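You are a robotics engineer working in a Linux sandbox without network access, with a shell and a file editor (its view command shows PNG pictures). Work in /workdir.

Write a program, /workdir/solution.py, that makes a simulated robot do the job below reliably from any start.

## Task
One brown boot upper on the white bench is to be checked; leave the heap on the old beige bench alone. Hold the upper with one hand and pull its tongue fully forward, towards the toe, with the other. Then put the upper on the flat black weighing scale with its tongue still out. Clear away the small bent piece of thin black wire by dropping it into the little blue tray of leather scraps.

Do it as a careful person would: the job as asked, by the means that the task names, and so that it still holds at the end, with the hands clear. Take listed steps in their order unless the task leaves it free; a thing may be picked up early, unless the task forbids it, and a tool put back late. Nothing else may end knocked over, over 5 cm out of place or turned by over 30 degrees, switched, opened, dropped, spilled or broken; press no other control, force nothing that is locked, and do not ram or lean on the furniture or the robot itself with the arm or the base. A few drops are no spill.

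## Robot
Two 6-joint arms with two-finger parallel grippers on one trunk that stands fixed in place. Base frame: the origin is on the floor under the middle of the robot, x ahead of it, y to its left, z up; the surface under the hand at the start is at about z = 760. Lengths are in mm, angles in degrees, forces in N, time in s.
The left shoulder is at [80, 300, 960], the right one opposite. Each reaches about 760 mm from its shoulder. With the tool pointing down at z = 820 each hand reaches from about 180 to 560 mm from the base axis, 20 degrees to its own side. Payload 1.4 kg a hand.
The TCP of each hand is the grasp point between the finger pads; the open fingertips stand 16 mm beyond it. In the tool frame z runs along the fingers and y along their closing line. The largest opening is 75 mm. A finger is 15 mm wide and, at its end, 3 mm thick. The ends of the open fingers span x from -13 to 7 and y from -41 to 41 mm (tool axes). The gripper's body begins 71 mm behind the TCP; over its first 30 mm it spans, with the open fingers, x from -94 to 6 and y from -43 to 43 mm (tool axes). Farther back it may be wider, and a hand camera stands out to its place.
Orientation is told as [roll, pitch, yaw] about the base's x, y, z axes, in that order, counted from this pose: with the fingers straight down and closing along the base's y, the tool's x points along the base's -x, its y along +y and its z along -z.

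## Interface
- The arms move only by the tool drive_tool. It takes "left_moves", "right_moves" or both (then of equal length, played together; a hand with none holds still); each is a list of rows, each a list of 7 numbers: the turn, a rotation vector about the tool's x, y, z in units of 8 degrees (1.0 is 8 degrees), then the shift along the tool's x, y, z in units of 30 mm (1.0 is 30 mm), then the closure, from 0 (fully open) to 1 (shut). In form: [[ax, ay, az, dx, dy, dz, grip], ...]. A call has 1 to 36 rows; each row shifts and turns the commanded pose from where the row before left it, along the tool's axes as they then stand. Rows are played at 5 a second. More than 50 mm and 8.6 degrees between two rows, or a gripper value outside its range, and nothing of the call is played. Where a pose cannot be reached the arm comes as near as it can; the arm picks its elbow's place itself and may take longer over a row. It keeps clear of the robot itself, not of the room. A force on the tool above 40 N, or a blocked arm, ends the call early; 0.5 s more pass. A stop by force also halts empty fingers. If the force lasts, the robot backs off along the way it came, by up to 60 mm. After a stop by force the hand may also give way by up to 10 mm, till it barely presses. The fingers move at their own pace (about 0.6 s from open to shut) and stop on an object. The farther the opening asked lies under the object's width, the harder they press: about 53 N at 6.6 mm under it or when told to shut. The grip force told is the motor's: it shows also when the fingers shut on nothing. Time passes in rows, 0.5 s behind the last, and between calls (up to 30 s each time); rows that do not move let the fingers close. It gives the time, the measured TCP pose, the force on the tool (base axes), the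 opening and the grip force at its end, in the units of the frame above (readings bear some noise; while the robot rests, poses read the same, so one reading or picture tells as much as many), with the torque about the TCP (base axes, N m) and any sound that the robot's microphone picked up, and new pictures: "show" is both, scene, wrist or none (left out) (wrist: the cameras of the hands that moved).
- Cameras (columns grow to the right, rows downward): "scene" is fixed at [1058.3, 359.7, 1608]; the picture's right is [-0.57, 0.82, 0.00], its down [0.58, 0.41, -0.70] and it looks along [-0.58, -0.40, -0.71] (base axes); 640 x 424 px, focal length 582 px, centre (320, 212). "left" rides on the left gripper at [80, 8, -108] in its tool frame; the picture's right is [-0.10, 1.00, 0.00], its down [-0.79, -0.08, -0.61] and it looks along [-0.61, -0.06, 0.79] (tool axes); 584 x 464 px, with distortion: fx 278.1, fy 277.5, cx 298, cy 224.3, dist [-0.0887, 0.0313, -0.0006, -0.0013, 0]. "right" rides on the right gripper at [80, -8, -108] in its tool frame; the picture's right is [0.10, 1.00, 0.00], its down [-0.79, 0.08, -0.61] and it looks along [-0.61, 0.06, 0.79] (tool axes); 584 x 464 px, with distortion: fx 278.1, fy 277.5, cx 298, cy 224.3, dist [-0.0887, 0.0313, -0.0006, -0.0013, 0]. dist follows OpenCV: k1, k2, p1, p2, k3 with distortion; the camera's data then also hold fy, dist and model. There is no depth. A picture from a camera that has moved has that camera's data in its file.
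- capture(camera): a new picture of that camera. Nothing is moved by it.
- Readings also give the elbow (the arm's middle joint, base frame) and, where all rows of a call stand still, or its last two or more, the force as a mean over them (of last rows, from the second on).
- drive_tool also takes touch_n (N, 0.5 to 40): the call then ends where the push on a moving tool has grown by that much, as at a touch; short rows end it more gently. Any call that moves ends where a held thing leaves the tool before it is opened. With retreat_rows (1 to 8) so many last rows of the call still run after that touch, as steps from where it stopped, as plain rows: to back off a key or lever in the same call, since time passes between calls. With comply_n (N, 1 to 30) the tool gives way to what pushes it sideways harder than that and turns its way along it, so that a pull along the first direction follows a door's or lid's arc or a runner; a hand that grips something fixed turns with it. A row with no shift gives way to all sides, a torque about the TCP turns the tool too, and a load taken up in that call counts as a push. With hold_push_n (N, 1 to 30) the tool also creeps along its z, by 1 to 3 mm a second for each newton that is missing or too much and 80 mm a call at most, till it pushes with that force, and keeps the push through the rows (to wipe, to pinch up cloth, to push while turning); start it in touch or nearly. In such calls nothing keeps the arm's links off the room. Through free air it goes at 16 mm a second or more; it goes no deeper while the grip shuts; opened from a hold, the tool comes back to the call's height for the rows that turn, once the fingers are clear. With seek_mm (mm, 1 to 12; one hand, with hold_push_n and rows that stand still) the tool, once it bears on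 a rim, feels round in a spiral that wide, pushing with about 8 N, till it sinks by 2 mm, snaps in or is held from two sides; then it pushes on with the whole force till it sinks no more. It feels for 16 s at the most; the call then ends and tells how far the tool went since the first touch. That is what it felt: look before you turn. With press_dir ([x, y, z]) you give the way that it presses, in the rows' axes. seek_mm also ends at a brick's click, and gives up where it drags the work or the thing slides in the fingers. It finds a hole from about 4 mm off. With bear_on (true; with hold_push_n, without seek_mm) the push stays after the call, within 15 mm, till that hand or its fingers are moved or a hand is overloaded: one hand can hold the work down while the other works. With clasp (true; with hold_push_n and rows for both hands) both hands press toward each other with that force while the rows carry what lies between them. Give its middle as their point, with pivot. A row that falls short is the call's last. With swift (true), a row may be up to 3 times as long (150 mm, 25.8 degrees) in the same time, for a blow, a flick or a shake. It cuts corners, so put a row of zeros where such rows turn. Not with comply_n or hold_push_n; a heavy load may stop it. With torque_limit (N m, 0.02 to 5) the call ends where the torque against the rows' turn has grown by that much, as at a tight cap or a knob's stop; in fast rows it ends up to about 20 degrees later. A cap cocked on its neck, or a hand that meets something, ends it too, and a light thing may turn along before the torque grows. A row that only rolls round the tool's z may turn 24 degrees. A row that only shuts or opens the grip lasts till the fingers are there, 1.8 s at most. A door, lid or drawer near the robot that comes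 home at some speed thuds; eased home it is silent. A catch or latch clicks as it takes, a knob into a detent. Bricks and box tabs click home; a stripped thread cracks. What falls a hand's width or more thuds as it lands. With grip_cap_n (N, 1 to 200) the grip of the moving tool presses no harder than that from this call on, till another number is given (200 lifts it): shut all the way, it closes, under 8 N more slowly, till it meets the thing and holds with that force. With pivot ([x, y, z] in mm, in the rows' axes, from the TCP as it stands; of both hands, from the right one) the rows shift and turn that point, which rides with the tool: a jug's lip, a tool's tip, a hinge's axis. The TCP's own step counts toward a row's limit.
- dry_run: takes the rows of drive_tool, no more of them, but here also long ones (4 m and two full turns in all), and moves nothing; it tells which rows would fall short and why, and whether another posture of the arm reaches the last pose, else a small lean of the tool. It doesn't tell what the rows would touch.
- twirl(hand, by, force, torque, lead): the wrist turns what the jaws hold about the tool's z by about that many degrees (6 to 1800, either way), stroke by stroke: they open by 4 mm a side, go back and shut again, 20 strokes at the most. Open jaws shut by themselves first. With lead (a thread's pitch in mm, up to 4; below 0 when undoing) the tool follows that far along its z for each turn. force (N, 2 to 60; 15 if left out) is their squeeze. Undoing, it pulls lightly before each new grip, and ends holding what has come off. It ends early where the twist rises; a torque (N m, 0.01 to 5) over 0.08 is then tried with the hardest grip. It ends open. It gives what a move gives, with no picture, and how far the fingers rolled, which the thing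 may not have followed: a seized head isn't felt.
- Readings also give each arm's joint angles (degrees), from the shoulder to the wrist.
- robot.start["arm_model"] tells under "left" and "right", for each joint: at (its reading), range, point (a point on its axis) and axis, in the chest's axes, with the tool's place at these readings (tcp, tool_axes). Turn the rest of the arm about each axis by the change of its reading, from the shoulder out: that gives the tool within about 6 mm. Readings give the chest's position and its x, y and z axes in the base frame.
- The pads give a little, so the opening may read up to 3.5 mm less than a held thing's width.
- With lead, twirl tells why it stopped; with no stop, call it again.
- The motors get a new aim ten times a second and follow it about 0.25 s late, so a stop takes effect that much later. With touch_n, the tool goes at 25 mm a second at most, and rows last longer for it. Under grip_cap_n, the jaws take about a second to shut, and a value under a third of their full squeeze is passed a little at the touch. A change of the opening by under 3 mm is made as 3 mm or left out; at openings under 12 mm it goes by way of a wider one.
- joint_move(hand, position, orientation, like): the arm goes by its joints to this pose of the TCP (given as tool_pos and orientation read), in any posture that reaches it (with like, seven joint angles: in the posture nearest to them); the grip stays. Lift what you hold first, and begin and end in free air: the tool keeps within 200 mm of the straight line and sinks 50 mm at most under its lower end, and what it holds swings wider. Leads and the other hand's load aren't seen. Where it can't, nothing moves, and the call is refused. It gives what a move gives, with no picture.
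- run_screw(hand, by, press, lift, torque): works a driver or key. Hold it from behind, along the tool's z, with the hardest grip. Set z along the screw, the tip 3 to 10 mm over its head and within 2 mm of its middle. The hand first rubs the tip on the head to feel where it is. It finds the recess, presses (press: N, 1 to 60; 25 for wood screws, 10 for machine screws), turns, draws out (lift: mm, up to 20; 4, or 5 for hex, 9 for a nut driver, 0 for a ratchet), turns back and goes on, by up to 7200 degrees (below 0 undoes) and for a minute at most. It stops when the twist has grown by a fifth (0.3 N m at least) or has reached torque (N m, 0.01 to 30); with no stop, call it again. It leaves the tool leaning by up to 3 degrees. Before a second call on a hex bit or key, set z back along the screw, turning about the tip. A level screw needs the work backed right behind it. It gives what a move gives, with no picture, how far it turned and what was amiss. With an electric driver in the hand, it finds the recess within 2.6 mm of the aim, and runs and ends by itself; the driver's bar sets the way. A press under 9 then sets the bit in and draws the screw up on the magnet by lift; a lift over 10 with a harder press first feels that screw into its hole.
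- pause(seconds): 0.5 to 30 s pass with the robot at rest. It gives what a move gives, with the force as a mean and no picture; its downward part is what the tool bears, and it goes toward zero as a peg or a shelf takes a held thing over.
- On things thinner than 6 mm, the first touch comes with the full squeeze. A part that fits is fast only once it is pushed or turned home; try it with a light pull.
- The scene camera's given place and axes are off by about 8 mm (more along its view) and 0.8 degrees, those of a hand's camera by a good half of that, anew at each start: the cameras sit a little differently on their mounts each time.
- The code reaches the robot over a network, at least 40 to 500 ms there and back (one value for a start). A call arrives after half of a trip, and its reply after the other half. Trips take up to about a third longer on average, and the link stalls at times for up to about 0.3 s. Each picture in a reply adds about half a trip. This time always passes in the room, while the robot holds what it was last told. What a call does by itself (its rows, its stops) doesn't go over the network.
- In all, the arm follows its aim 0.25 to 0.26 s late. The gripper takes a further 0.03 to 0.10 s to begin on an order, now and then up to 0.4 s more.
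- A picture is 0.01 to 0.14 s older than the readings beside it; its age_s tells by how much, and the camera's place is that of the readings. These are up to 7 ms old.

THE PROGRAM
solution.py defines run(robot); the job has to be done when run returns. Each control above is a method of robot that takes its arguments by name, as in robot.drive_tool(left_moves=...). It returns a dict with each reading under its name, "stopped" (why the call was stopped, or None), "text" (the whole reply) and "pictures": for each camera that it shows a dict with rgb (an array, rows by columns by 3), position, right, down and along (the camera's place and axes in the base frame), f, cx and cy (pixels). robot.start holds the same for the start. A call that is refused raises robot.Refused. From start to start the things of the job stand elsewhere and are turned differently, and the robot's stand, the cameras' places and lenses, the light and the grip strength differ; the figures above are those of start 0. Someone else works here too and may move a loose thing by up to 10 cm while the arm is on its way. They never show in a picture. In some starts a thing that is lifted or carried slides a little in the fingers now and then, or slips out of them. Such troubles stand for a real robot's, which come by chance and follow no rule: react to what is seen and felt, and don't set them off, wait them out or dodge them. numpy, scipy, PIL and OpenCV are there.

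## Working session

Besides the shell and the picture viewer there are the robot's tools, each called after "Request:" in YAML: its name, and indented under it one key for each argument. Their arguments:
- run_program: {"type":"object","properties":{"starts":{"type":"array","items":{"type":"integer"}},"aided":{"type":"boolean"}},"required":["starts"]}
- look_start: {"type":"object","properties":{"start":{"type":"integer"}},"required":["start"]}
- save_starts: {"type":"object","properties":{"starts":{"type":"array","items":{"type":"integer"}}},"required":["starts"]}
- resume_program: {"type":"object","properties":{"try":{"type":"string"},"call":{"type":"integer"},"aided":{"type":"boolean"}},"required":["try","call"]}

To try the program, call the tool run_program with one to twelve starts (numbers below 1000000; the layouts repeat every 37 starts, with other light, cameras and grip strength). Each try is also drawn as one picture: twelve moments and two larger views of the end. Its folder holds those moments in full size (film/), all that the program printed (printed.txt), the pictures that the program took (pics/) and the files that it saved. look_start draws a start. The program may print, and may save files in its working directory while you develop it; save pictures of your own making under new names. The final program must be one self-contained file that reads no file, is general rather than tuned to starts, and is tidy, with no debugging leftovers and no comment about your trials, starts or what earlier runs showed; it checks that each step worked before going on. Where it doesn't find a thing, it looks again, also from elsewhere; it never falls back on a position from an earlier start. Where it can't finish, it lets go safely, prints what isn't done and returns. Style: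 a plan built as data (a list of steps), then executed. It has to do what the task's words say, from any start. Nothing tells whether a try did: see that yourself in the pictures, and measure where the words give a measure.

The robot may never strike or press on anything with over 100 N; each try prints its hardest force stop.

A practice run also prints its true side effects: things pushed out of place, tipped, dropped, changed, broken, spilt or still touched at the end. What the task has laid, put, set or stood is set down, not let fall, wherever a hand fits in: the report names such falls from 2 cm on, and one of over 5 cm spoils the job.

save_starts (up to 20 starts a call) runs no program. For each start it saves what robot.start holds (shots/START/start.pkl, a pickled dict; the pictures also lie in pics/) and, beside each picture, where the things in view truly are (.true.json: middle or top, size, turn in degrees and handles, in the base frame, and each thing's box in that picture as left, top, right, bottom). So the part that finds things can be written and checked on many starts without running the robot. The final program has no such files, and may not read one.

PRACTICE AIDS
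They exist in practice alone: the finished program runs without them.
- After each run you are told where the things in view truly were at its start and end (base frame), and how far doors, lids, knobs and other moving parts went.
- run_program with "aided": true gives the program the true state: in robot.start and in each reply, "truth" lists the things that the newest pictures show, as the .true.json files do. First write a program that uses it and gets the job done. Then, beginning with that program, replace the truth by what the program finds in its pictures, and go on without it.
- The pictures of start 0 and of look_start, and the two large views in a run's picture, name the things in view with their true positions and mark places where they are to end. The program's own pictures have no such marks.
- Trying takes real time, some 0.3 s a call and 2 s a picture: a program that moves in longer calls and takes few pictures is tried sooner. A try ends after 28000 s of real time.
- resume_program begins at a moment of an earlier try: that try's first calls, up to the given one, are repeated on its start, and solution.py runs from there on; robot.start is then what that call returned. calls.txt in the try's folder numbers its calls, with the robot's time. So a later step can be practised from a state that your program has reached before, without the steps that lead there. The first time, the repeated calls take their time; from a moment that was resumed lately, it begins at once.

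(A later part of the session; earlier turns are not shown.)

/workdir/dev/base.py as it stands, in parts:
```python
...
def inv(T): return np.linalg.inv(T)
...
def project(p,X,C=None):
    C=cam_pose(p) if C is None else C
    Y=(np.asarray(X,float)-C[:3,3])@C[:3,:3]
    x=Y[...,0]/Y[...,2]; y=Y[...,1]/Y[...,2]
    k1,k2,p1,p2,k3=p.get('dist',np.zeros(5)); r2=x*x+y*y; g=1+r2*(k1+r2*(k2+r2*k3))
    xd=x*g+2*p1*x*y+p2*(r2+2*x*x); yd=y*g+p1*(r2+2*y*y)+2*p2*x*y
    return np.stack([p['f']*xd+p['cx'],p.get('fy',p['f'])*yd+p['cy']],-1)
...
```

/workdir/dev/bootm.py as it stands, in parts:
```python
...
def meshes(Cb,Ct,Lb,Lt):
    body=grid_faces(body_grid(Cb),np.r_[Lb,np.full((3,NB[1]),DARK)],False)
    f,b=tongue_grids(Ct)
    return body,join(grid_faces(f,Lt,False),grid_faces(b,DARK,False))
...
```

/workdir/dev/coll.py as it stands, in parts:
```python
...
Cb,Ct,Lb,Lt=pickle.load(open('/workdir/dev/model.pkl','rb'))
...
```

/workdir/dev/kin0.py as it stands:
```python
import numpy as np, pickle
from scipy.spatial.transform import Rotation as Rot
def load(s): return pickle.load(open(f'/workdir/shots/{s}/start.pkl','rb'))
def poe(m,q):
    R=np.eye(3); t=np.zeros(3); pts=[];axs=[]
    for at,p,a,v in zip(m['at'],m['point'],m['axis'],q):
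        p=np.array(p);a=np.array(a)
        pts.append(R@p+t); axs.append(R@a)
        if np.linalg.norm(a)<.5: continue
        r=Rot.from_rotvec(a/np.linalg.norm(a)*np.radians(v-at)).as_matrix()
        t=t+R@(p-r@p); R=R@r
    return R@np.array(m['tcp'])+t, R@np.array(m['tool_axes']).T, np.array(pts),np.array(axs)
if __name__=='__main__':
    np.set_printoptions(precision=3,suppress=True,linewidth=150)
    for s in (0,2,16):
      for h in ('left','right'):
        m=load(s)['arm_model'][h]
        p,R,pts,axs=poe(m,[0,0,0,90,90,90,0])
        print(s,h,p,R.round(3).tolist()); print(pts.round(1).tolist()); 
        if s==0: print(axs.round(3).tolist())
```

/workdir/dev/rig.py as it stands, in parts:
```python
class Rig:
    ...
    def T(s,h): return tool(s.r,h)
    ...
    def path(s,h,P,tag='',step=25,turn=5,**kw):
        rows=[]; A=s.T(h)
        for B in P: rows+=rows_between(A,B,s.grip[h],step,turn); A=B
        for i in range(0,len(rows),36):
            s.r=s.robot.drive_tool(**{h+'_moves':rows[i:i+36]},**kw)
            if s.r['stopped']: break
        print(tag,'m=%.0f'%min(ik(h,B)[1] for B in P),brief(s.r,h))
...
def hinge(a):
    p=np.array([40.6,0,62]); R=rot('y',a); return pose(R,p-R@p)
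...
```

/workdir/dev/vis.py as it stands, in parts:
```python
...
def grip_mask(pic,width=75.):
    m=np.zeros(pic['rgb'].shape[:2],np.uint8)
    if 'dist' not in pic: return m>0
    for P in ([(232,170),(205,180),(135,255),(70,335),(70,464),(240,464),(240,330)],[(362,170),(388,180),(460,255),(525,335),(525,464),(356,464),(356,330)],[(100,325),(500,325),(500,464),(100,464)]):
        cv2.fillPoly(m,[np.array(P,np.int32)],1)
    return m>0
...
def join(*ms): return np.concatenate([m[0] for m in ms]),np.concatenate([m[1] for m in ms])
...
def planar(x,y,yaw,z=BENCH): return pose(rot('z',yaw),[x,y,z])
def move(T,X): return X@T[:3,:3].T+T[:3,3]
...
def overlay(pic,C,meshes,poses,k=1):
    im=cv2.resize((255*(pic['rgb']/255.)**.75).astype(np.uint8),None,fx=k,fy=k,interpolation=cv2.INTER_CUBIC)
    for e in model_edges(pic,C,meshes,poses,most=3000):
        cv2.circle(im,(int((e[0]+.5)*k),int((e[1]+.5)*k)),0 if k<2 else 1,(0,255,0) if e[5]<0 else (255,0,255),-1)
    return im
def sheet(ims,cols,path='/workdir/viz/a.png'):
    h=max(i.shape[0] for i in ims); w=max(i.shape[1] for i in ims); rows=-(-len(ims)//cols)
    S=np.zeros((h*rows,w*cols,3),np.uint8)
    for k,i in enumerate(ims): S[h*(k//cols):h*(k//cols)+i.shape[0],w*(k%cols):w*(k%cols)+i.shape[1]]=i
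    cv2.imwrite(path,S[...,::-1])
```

View /workdir/viz/a.png

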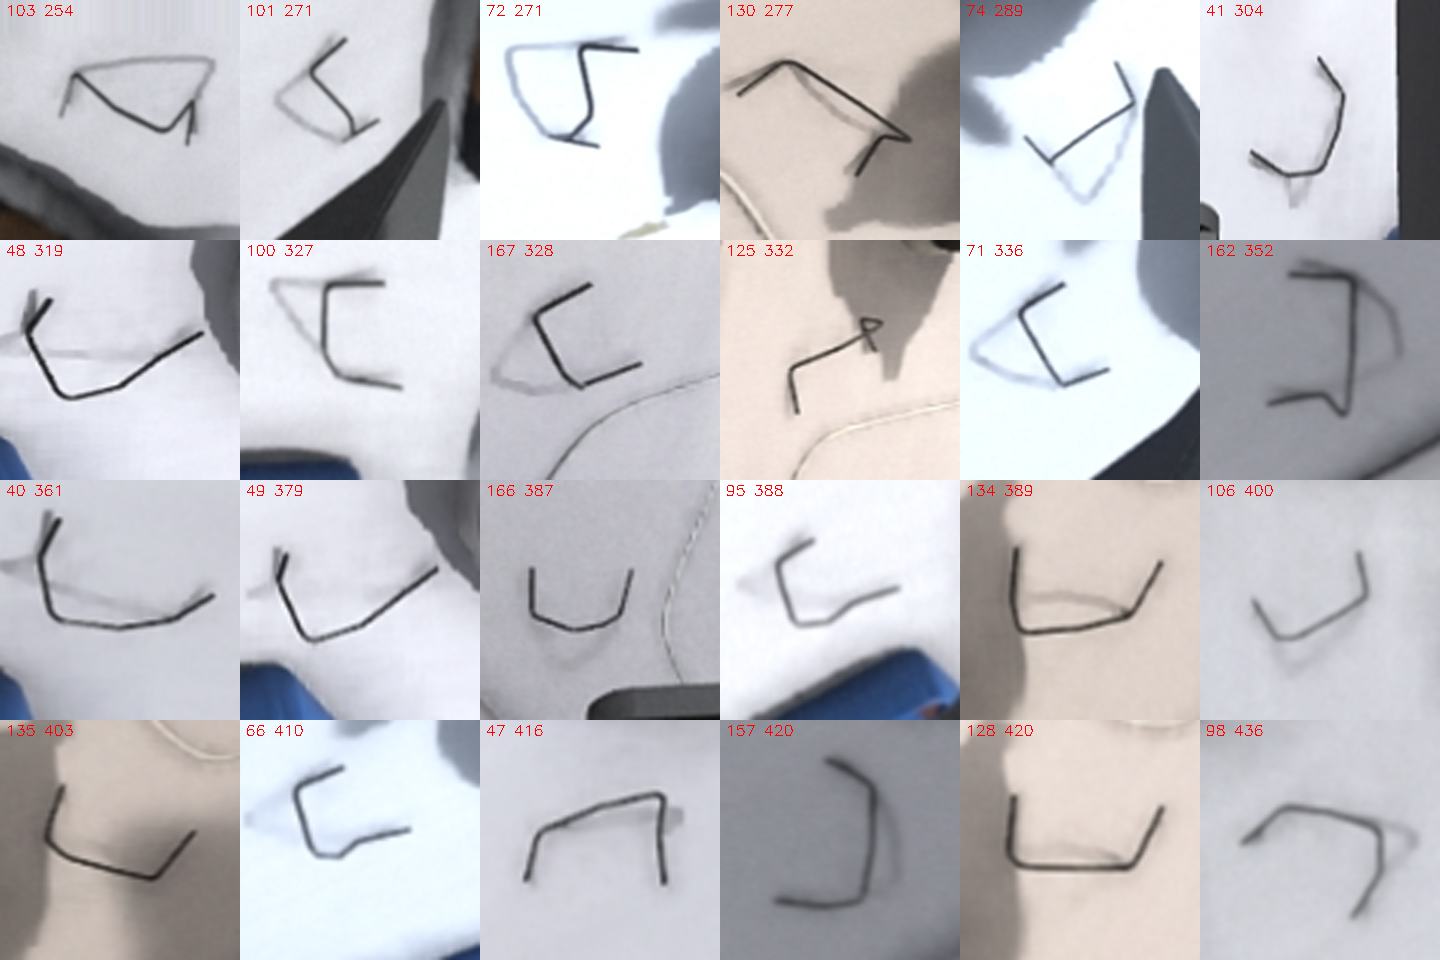

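```bash
cd /workdir; export OMP_NUM_THREADS=1 OPENBLAS_NUM_THREADS=1; cat > dev/w1.py <<'E'
import sys; sys.path.insert(0,'/workdir/dev')
from coll import *
from scipy.optimize import minimize
np.set_printoptions(precision=1,suppress=True,linewidth=150)
V=pickle.load(open('dev/all_views.pkl','rb'))
W=[]
for i,v in enumerate(V):
    w=v['T'].get('bent wire tie') if 'T' in v else None
    if not w or v['kind']=='scene': continue
    X=np.array(w['centre']); Y=move(inv(v['C']),X); d=np.linalg.norm(Y)
    if Y[2]<50 or d>470: continue
    uv=project(v['pic'],X,v['C'])
    if not(40<uv[0]<544 and 40<uv[1]<330) or grip_mask(v['pic'])[int(uv[1]),int(uv[0])]: continue
    l=cv2.GaussianBlur(v['pic']['rgb'].astype(np.float32).mean(2),(0,0),.5); r=1-l/(cv2.morphologyEx(l,cv2.MORPH_CLOSE,np.ones((7,7)))+1)
    W.append(dict(i=i,v=v,T=planar(*X[:2],w['yaw']),r=r,o=np.zeros(2),d=d,uv=uv))
def samp(w,X,s,o=None):
    uv=project(w['v']['pic'],move(w['T'],X),w['v']['C'])+(w['o'] if o is None else o)
    if s not in w: w[s]=cv2.GaussianBlur(w['r'],(0,0),s)
    return ndi.map_coordinates(w[s],uv[...,::-1].T,order=1).T
G=np.mgrid[-40:41:2,-26:27:2,-4:36:2].astype(float); X=G.reshape(3,-1).T
for s in (2.5,2,1.5,1,1,1):
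    A=np.mean([np.sqrt(np.maximum(samp(w,X,s),0)) for w in W],0); P=X[np.argsort(-A)[:150]]
    for w in W:
        O=np.mgrid[-8:9,-8:9].reshape(2,-1).T; w['o']=O[np.argmax([samp(w,P,s,o).mean() for o in O])].astype(float)
A=A.reshape(G.shape[1:]); A=(A-A.min())/np.ptp(A)
sheet([cv2.resize(np.dstack([(255*A.max(k).T[::-1]**2).astype(np.uint8)]*3),None,fx=10,fy=10) for k in (2,1,0)],3)
print(np.array([w['o'] for w in W]).std(0)); pickle.dump([{k:w[k] for k in ('i','o')} for w in W],open('/tmp/wo.pkl','wb'))
E
python3 dev/w1.py
cat > /tmp/m.py <<'E'
import sys; sys.path.insert(0,'/workdir/dev')
from coll import *
from kin0 import load
for s in range(1000,1020):
    a=load(s); b=load(s%37)
    print(s,s%37,np.round(a['pictures']['scene']['position']),np.round(b['pictures']['scene']['position']),round(a['pictures']['scene']['f']),round(b['pictures']['scene']['f']),a['right_tool_pos'],b['right_tool_pos'],a['left_tool_pos'])
import collections
D=collections.defaultdict(list)
for s in range(37):
    seen={}
    for c in ('scene','left','right'):
        for t in json.load(open(f'/workdir/shots/{s}/pics/000_{c}.true.json'))['things']:
            if 'centre' in t and t['centre'][1]>-700: seen[t['name']]=t['centre']
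    for k,v in seen.items(): D[k].append(v)
for k,v in D.items(): v=np.array(v); print(k,len(v),v.min(0),v.max(0))
E
python3 /tmp/m.py
```

```text
[1.8 1.6]
1000 1 [1089.  388. 1553.] [1079. -148. 1656.] 582 385 [245.2, -126.3, 1035.3] [254.1, -102.3, 1031.7] [247.4, 112.7, 1033.1]
1001 2 [ 830. -584. 1503.] [ 465. -740. 1894.] 462 582 [254.0, -102.1, 1030.7] [393.7, -300.0, 884.3] [287.8, 167.2, 1032.4]
1002 3 [ 603. -734. 1530.] [ 430. -668. 1614.] 507 582 [293.2, -165.4, 1034.8] [245.6, -125.3, 1034.9] [399.1, 301.3, 884.6]
1003 4 [1177.  285. 1534.] [1072.  213. 1665.] 582 582 [398.7, -301.2, 884.7] [399.3, -299.0, 884.5] [250.1, 106.8, 1032.0]
1004 5 [1001.  314. 1515.] [ 983.  435. 1449.] 582 582 [397.4, -301.0, 884.8] [397.4, -303.3, 884.6] [290.8, 163.1, 1031.9]
1005 6 [1010.  160. 1571.] [1045.   86. 1553.] 551 517 [397.9, -299.4, 884.5] [397.7, -302.9, 884.7] [286.2, 170.2, 1032.6]
1006 7 [ 999. -654. 1460.] [1021. -770. 1878.] 425 572 [398.4, -303.0, 884.7] [246.1, -117.8, 1033.3] [253.2, 99.2, 1031.6]
1007 8 [ 478. -570. 1679.] [ 650. -771. 1466.] 559 502 [317.5, -235.9, 1031.6] [287.4, -172.8, 1031.7] [306.2, 301.3, 1031.5]
1008 9 [ 942.  460. 1545.] [ 951. -108. 1683.] 582 450 [247.9, -115.3, 1032.7] [247.6, -117.1, 1033.3] [306.6, 298.7, 1031.9]
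1009 10 [ 769. -540. 1549.] [ 920. -474. 1507.] 429 430 [397.2, -302.5, 884.6] [397.0, -302.8, 884.6] [284.7, 172.0, 1032.6]
1010 11 [ 988.  634. 1434.] [ 157. -470. 1606.] 582 576 [296.9, -159.8, 1034.0] [248.6, -115.0, 1032.2] [306.0, 300.3, 1033.6]
1011 12 [ 669. -415. 1618.] [ 950. -178. 1562.] 420 476 [287.1, -166.5, 1032.4] [293.6, -161.7, 1034.5] [305.8, 300.3, 1033.1]
1012 13 [1184.  310. 1507.] [1067. -209. 1699.] 573 438 [314.6, -236.9, 1031.7] [306.8, -246.8, 1032.6] [303.1, 297.4, 1031.2]
1013 14 [1061.  272. 1549.] [1082.  194. 1551.] 582 582 [283.8, -176.7, 1032.3] [243.8, -120.7, 1032.3] [306.6, 300.5, 1032.6]
1014 15 [1029. -436. 1398.] [1052.  407. 1478.] 566 582 [397.5, -302.0, 884.5] [397.9, -300.4, 884.8] [276.4, 185.3, 1032.8]
1015 16 [1094. -336. 1523.] [1000.  -53. 1690.] 436 512 [256.7, -110.9, 1032.5] [259.5, -105.8, 1032.8] [305.5, 299.8, 1030.6]
1016 17 [ 870. -672. 1446.] [1036.  662. 1393.] 472 582 [244.8, -123.2, 1032.0] [253.9, -102.6, 1031.1] [398.3, 297.7, 884.9]
1017 18 [1028.  224. 1623.] [1078. -282. 1527.] 582 434 [286.9, -168.5, 1032.1] [244.1, -119.7, 1032.8] [305.8, 299.6, 1031.8]
1018 19 [ 972. -326. 1569.] [1074. -120. 1567.] 439 473 [246.1, -116.7, 1033.2] [252.4, -101.7, 1031.9] [250.9, 105.2, 1032.4]
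1019 20 [1053.  -87. 1650.] [1144.  227. 1530.] 486 582 [247.9, -116.5, 1033.0] [302.0, -157.8, 1033.4] [305.9, 300.1, 1032.7]
boot upper 37 [ 447. -128.  827.] [724. 103. 827.]
boot tongue 37 [ 450. -126.  869.] [721. 102. 869.]
bent wire tie 37 [ 349. -286.  774.] [665.  31. 774.]
scrap tray 37 [ 498. -318.  777.] [833. -63. 777.]
strip of arrow stickers 37 [ 213. -295.  764.] [ 363. -195.  764.]
kitchen scale tare button 37 [314. 105. 779.] [520. 264. 779.]
kitchen scale 36 [400. 160. 769.] [574. 319. 769.]
zero key 29 [510. 283. 816.] [660. 383. 816.]
count key 24 [510. 315. 816.] [660. 365. 816.]
long white string 35 [ 319. -436.  761.] [ 469. -336.  761.]
mobile phone 7 [ 294. -590.  765.] [ 444. -540.  765.]
white string scrap 7 [ 641. -389.  762.] [ 791. -339.  762.]
leather offcut 10 [ 509. -249.  765.] [738. -27. 765.]
```

View /workdir/viz/a.png

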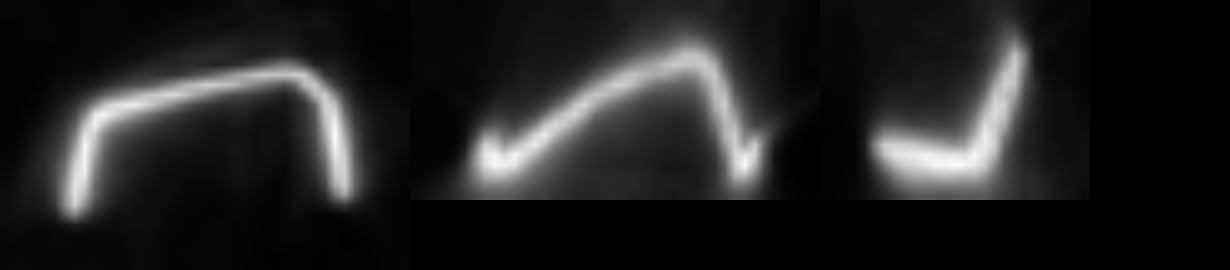

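```bash
cd /workdir; export OMP_NUM_THREADS=1 OPENBLAS_NUM_THREADS=1; cat >> dev/w1.py <<'E'
P0=np.array([(-26,-16,7),(-22,4,2),(-2,9,17),(18,13,26),(26,6,1),(28,-13,7)],float)
def pts(P): return np.concatenate([a+np.outer(np.linspace(0,1,12),b-a) for a,b in zip(P[:-1],P[1:])])
P=P0.copy()
for it in range(3):
    for w in W: w['o']=minimize(lambda o:-samp(w,pts(P),.7,o).mean(),w['o'],method='Nelder-Mead',options=dict(initial_simplex=w['o']+np.r_[np.zeros((1,2)),np.eye(2)])).x
    def f(p):
        Q=p.reshape(-1,3); L=np.repeat(np.linalg.norm(np.diff(Q,axis=0),axis=1),12)
        return -np.mean([((r:=samp(w,pts(Q),.7))-.7*np.median(r))@L/w['d']*300 for w in W[::1]]) if 0 else -np.mean([(samp(w,pts(Q),.7)-w['m']*.7)@L/w['m'] for w in W])
    for w in W: w['m']=np.median(samp(w,pts(P),.7))
    P=minimize(f,P.ravel(),method='L-BFGS-B',options=dict(eps=.2,maxiter=25)).x.reshape(-1,3); print(P.round(1).tolist(),np.linalg.norm(np.diff(P,axis=0),axis=1))
from scipy.spatial import ConvexHull
h=ConvexHull(P); L=np.linalg.norm(np.diff(P,axis=0),axis=1); c=((P[1:]+P[:-1])/2*L[:,None]).sum(0)/L.sum(); print('com',c)
for s,e in zip(h.simplices,h.equations):
    d=-(e[:3]@c+e[3]); q=c+d*e[:3]; b=np.linalg.lstsq(np.r_[P[s].T,np.ones((1,3))],np.r_[q,1],rcond=None)[0]; print(s,e[:3].round(2).tolist(),'h %.1f'%d,b.round(2).tolist(),'top %.1f'%(-(P@e[:3]+e[3])).max())
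print([(round(w['d']),round(float(w['m']),2)) for w in W])
E
python3 dev/w1.py
```

```text
[1.8 1.6]
[[-25.8, -15.5, 6.3], [-22.0, 3.7, 1.9], [-3.1, 9.0, 17.0], [18.5, 12.7, 24.6], [25.5, 6.0, 2.2], [28.1, -12.1, 5.6]] [20.  24.8 23.3 24.4 18.6]
[[-25.8, -15.5, 6.3], [-22.0, 3.7, 1.9], [-3.1, 9.0, 17.0], [18.5, 12.7, 24.6], [25.4, 5.9, 2.2], [28.1, -12.1, 5.6]] [20.  24.8 23.3 24.4 18.6]
[[-25.8, -15.5, 6.3], [-22.0, 3.7, 1.9], [-3.1, 9.0, 17.0], [18.5, 12.7, 24.6], [25.4, 5.9, 2.2], [28.1, -12.1, 5.6]] [20.  24.8 23.3 24.4 18.6]
com [ 3.8  4.2 10.8]
[3 5 0] [0.05, -0.6, 0.8] h 6.7 [0.54, 0.11, 0.35] top 14.8
[1 5 0] [0.0, -0.22, -0.98] h 8.7 [0.84, 0.49, -0.33] top 24.0
[4 3 5] [0.95, 0.18, 0.24] h 18.9 [0.31, 0.57, 0.12] top 51.8
[4 1 5] [0.02, -0.18, -0.98] h 8.4 [0.41, 0.46, 0.13] top 23.3
[4 1 3] [-0.04, 0.95, -0.3] h 3.4 [0.25, 0.41, 0.34] top 19.4
[2 3 0] [-0.31, -0.13, 0.94] h 7.4 [0.14, 0.55, 0.32] top 22.4
[2 1 0] [-0.64, 0.29, 0.71] h 10.2 [1.04, -0.15, 0.11] top 34.2
[2 1 3] [-0.08, 0.97, -0.23] h 3.8 [-1.4, 1.12, 1.28] top 20.4
[(465, 0.32), (361, 0.51), (304, 0.47), (416, 0.41), (319, 0.58), (379, 0.48), (464, 0.2), (469, 0.51), (447, 0.3), (410, 0.35), (442, 0.27), (336, 0.38), (271, 0.49), (289, 0.36), (461, 0.26), (388, 0.31), (449, 0.28), (436, 0.3), (327, 0.39), (271, 0.41), (254, 0.46), (400, 0.26), (437, 0.34), (332, 0.38), (444, 0.37), (420, 0.39), (277, 0.5), (389, 0.4), (403, 0.38), (454, 0.25), (420, 0.28), (352, 0.34), (454, 0.31), (387, 0.38), (328, 0.48)]
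```

```bash
cd /workdir; export OMP_NUM_THREADS=1 OPENBLAS_NUM_THREADS=1; cat > /tmp/m.py <<'E'
import sys; sys.path.insert(0,'/workdir/dev')
from coll import *
for r in Lb[::-1]: print(''.join('#' if a==DARK else '.' for a in r))
for r in Lt[::-1]: print(''.join('#' if a==DARK else '.' for a in r))
print(np.round(Ct).astype(int).tolist())
print(np.round(Cb[[0,5]]).astype(int).tolist())
V=pickle.load(open('dev/all_views.pkl','rb'))
M=meshes(Cb,Ct,Lb,Lt); ims=[]
for i in (37+4,37+26+24,37+26+11,37+10,len(V)-3,len(V)-18):
    v=V[i]; ims.append(overlay(v['pic'],v['C'],M,[v['O']['boot'],v['O']['boot']@hinge(v['ang'])],1))
sheet(ims,3)
print(V[50]['r'].keys(), V[50]['pic'].keys())
E
python3 /tmp/m.py; ls runs/014_start29 runs/014_start29/pics | head -40; head -5 runs/014_start29/calls.txt
```

```text
............................######.....................###################################......................####...............#............
.............................#####.....................##################################.......................###.............................
...............................###......................################################........................###.............................
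................................#........................##############################........................###..............................
................................##.........................###########################.........................##...............................
................................###...................................##############..........................##................................
................................####..................................#####..................................###................................
.................................###...................................####.................................###.................................
..................................##..................................####..................................###.................................
..................................####................................#####.................................##..................................
...................................####..............................#######..............................####..................................
....................................####.........................#############...........................####...................................
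....................................#####.......................################........................####....................................
.....................................#####.....................##################......................#####....................................
......................................######..................####################....................#####.....................................
.......................................######................######################.................######......................................
........................................#######.............##########################.............######.......................................
.........................................########.........###############################.......########........................................
###############...........................#########....################################################.....................................####
################...........................###########################################################...........................###############
#################...........................#########################################################..........................#################
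##################...........................#######################################################..........................##################
###################..........................#######################################################.........................###################
###################.........................########################################################.........................###################
####################.......................##########################################################......................#####################
#####################......................##########################################################...............############################
########################...................#####################################################################################################
############################....################################################################################################################
....#########.....
.....########.....
.....#######......
..................
.....#######......
.....#######......
.....#######......
.....#######......
..................
..................
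..................
..................
..................
..................
..................
..................
..................
..................
..................
..................
..................
..................
..................
..................
[[[47, -19, 59], [49, -11, 60], [50, -2, 60], [49, 8, 59], [46, 19, 56]], [[20, -27, 68], [26, -15, 73], [28, -1, 74], [27, 13, 72], [21, 27, 67]], [[-6, -36, 89], [7, -19, 92], [12, -1, 93], [9, 17, 92], [-3, 34, 89]], [[-22, -44, 115], [-4, -22, 115], [2, 0, 115], [-4, 21, 116], [-19, 39, 116]], [[-29, -49, 144], [-10, -23, 144], [-4, 1, 143], [-10, 24, 145], [-28, 45, 145]], [[-24, -41, 166], [-12, -19, 171], [-8, 1, 169], [-11, 22, 172], [-23, 42, 167]]]
[[[137, 7, 31], [130, 30, 30], [110, 48, 25], [81, 52, 21], [49, 52, 18], [17, 50, 18], [-16, 46, 19], [-49, 42, 18], [-77, 43, 18], [-102, 42, 20], [-122, 35, 19], [-137, 20, 18], [-142, 0, 19], [-136, -21, 19], [-121, -36, 21], [-101, -43, 20], [-77, -46, 17], [-50, -45, 14], [-18, -45, 14], [15, -49, 14], [47, -52, 15], [80, -48, 18], [109, -38, 21], [128, -16, 27]], [[55, -1, 60], [52, 10, 60], [42, 19, 64], [28, 25, 71], [11, 27, 82], [-6, 29, 99], [-21, 30, 124], [-41, 32, 138], [-67, 32, 133], [-92, 30, 115], [-110, 22, 107], [-123, 12, 109], [-128, -1, 111], [-126, -14, 111], [-114, -23, 109], [-96, -29, 116], [-70, -31, 130], [-43, -33, 134], [-21, -32, 121], [-4, -29, 98], [13, -27, 84], [30, -25, 73], [44, -20, 64], [52, -12, 61]]]
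dict_keys(['stopped', 'text', 'taken', 'truth', 'pictures']) dict_keys(['position', 'right', 'down', 'along', 'f', 'cx', 'cy', 'fy', 'dist', 'model', 'age_s', 'rgb'])
runs/014_start29:
calls.txt
film
film.png
log.pkl
pics
printed.txt
solution.py

runs/014_start29/pics:
000_left.json
000_left.png
000_right.json
000_right.png
000_scene.json
000_scene.png
001_scene.json
001_scene.png
008_scene.json
008_scene.png
009_left.json
009_left.png
010_right.json
010_right.png
013_scene.json
013_scene.png
014_left.json
014_left.png
015_right.json
015_right.png
017_scene.json
017_scene.png
019_scene.json
019_scene.png
021_scene.json
021_scene.png
023_scene.json
023_scene.png
025_scene.json
025_scene.png
1 0.1 s capture
2 1.6 s joint_move
3 3.0 s drive_tool
4 4.3 s joint_move
5 5.7 s drive_tool
```

View /workdir/viz/a.png

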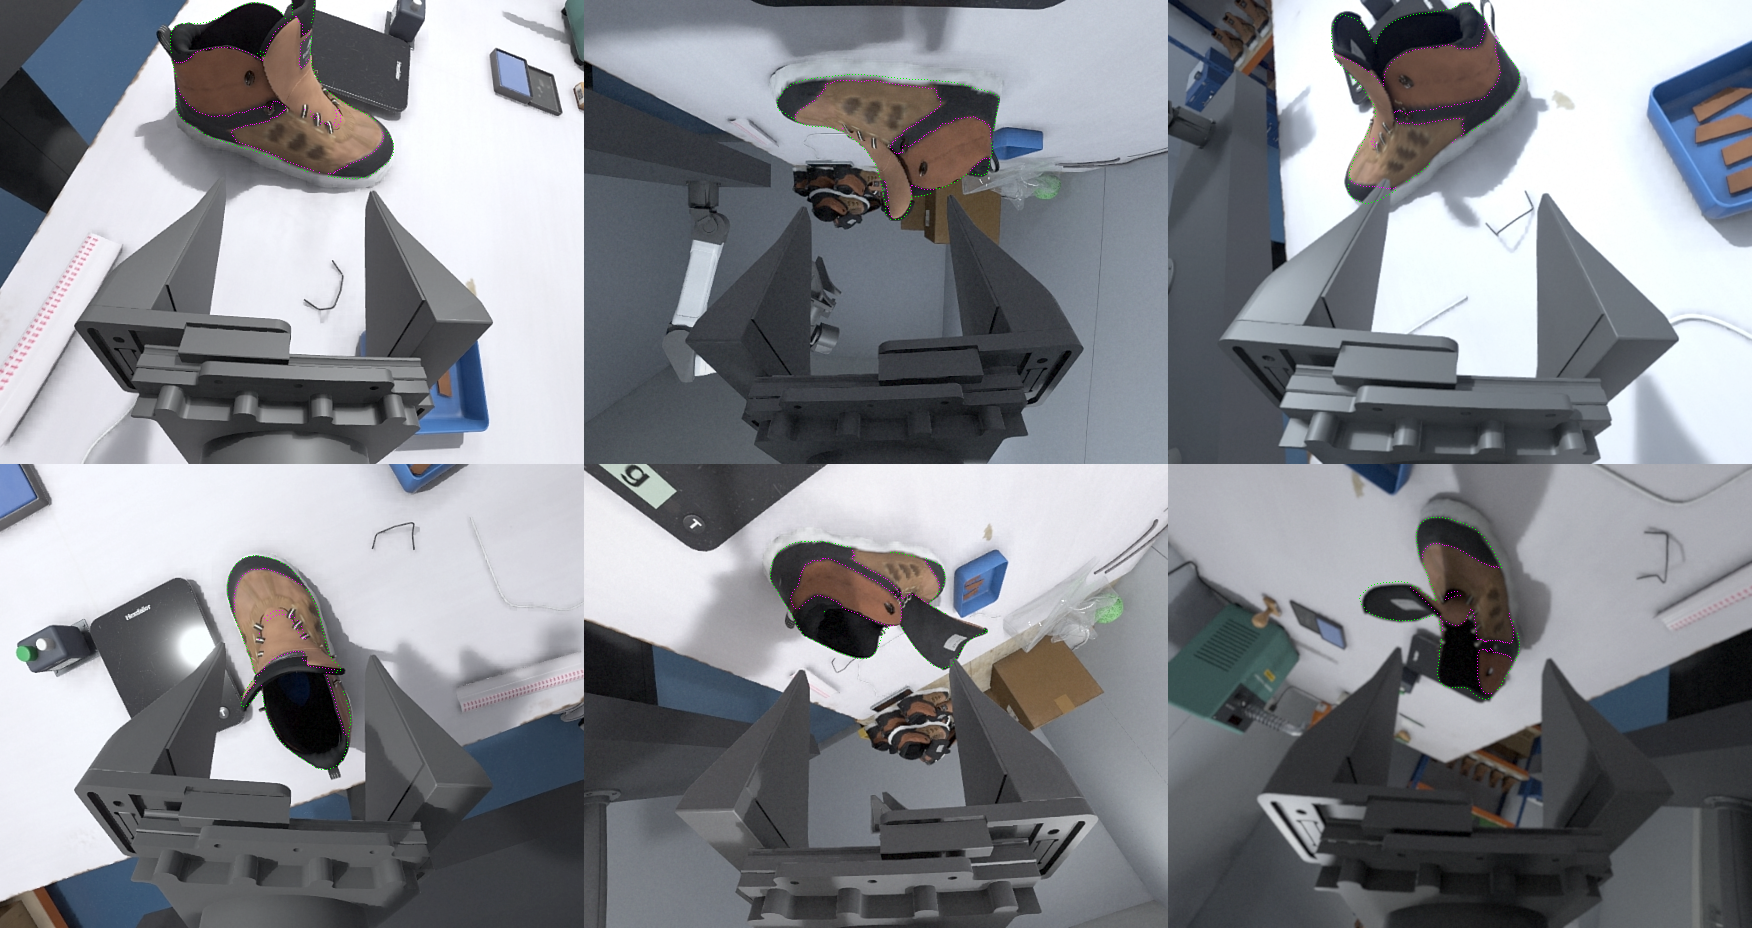

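```bash
cd /workdir; export OMP_NUM_THREADS=1 OPENBLAS_NUM_THREADS=1; mkdir -p src; cat > /tmp/m.py <<'E'
import sys; sys.path.insert(0,'/workdir/dev')
from coll import *
import textwrap
print(textwrap.fill(' '.join(','.join(map(str,p)) for p in np.round(Cb).astype(int).reshape(-1,3)),96))
m=(Lb==DARK).astype(np.uint8)
for c in cv2.findContours(m,cv2.RETR_LIST,cv2.CHAIN_APPROX_NONE)[0]:
    p=cv2.approxPolyDP(c,.9,True)[:,0]; print(len(p),' '.join(f'{a},{b}' for a,b in p))
for r in np.round(Cb).astype(int): print(' '.join(','.join(map(str,p)) for p in r[:8]));print(' '.join(','.join(map(str,p)) for p in r[8:16]));print(' '.join(','.join(map(str,p)) for p in r[16:]))
E
python3 /tmp/m.py | tail -24
```

```text
-41,32,138 -67,32,133 -92,30,115 -110,22,107 -123,12,109 -128,-1,111 -126,-14,111 -114,-23,109
-96,-29,116 -70,-31,130 -43,-33,134 -21,-32,121 -4,-29,98 13,-27,84 30,-25,73 44,-20,64
52,-12,61
1 131,27
38 28,27 33,27 32,24 35,21 35,19 42,13 51,8 59,10 65,16 68,16 71,20 69,23 59,23 55,27 89,27 85,23 75,22 73,19 83,11 89,9 95,9 101,12 108,18 112,27 115,27 107,14 99,6 101,1 122,2 129,8 143,9 143,0 32,0 42,0 45,6 36,15 32,21 32,24
5 0,9 14,9 21,1 27,0 0,0
137,7,31 130,30,30 110,48,25 81,52,21 49,52,18 17,50,18 -16,46,19 -49,42,18
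-77,43,18 -102,42,20 -122,35,19 -137,20,18 -142,0,19 -136,-21,19 -121,-36,21 -101,-43,20
-77,-46,17 -50,-45,14 -18,-45,14 15,-49,14 47,-52,15 80,-48,18 109,-38,21 128,-16,27
120,5,40 119,26,40 101,45,35 73,51,31 44,51,30 14,50,34 -17,46,40 -48,43,42
-75,44,40 -100,44,38 -122,35,36 -134,19,36 -139,0,37 -135,-19,36 -121,-34,37 -100,-43,38
-76,-47,40 -49,-46,40 -19,-46,36 11,-49,31 41,-52,28 70,-50,29 97,-37,34 118,-15,39
112,4,48 106,23,47 87,38,44 64,45,42 37,44,45 10,47,53 -17,45,61 -44,43,65
-71,42,61 -97,39,55 -120,32,53 -132,18,53 -137,1,54 -133,-17,54 -120,-31,53 -99,-41,56
-73,-45,61 -46,-44,64 -19,-45,60 8,-46,51 34,-48,45 60,-47,43 82,-33,45 101,-14,47
91,2,50 86,17,48 72,29,48 52,38,52 30,38,58 6,39,67 -18,40,80 -42,42,88
-69,38,84 -96,35,76 -118,29,71 -129,16,70 -138,1,74 -131,-14,73 -119,-28,74 -97,-36,77
-71,-40,84 -44,-42,88 -19,-40,80 4,-41,67 27,-40,58 49,-41,55 68,-28,51 83,-12,49
73,0,52 69,13,53 57,22,54 40,29,60 21,35,71 1,35,83 -18,37,101 -41,37,113
-68,35,109 -95,32,98 -115,25,90 -127,14,90 -134,0,93 -129,-13,95 -118,-26,95 -97,-33,99
-70,-35,108 -43,-39,112 -20,-36,101 0,-35,84 20,-36,72 39,-33,64 56,-24,57 67,-11,53
55,-1,60 52,10,60 42,19,64 28,25,71 11,27,82 -6,29,99 -21,30,124 -41,32,138
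-67,32,133 -92,30,115 -110,22,107 -123,12,109 -128,-1,111 -126,-14,111 -114,-23,109 -96,-29,116
-70,-31,130 -43,-33,134 -21,-32,121 -4,-29,98 13,-27,84 30,-25,73 44,-20,64 52,-12,61
```

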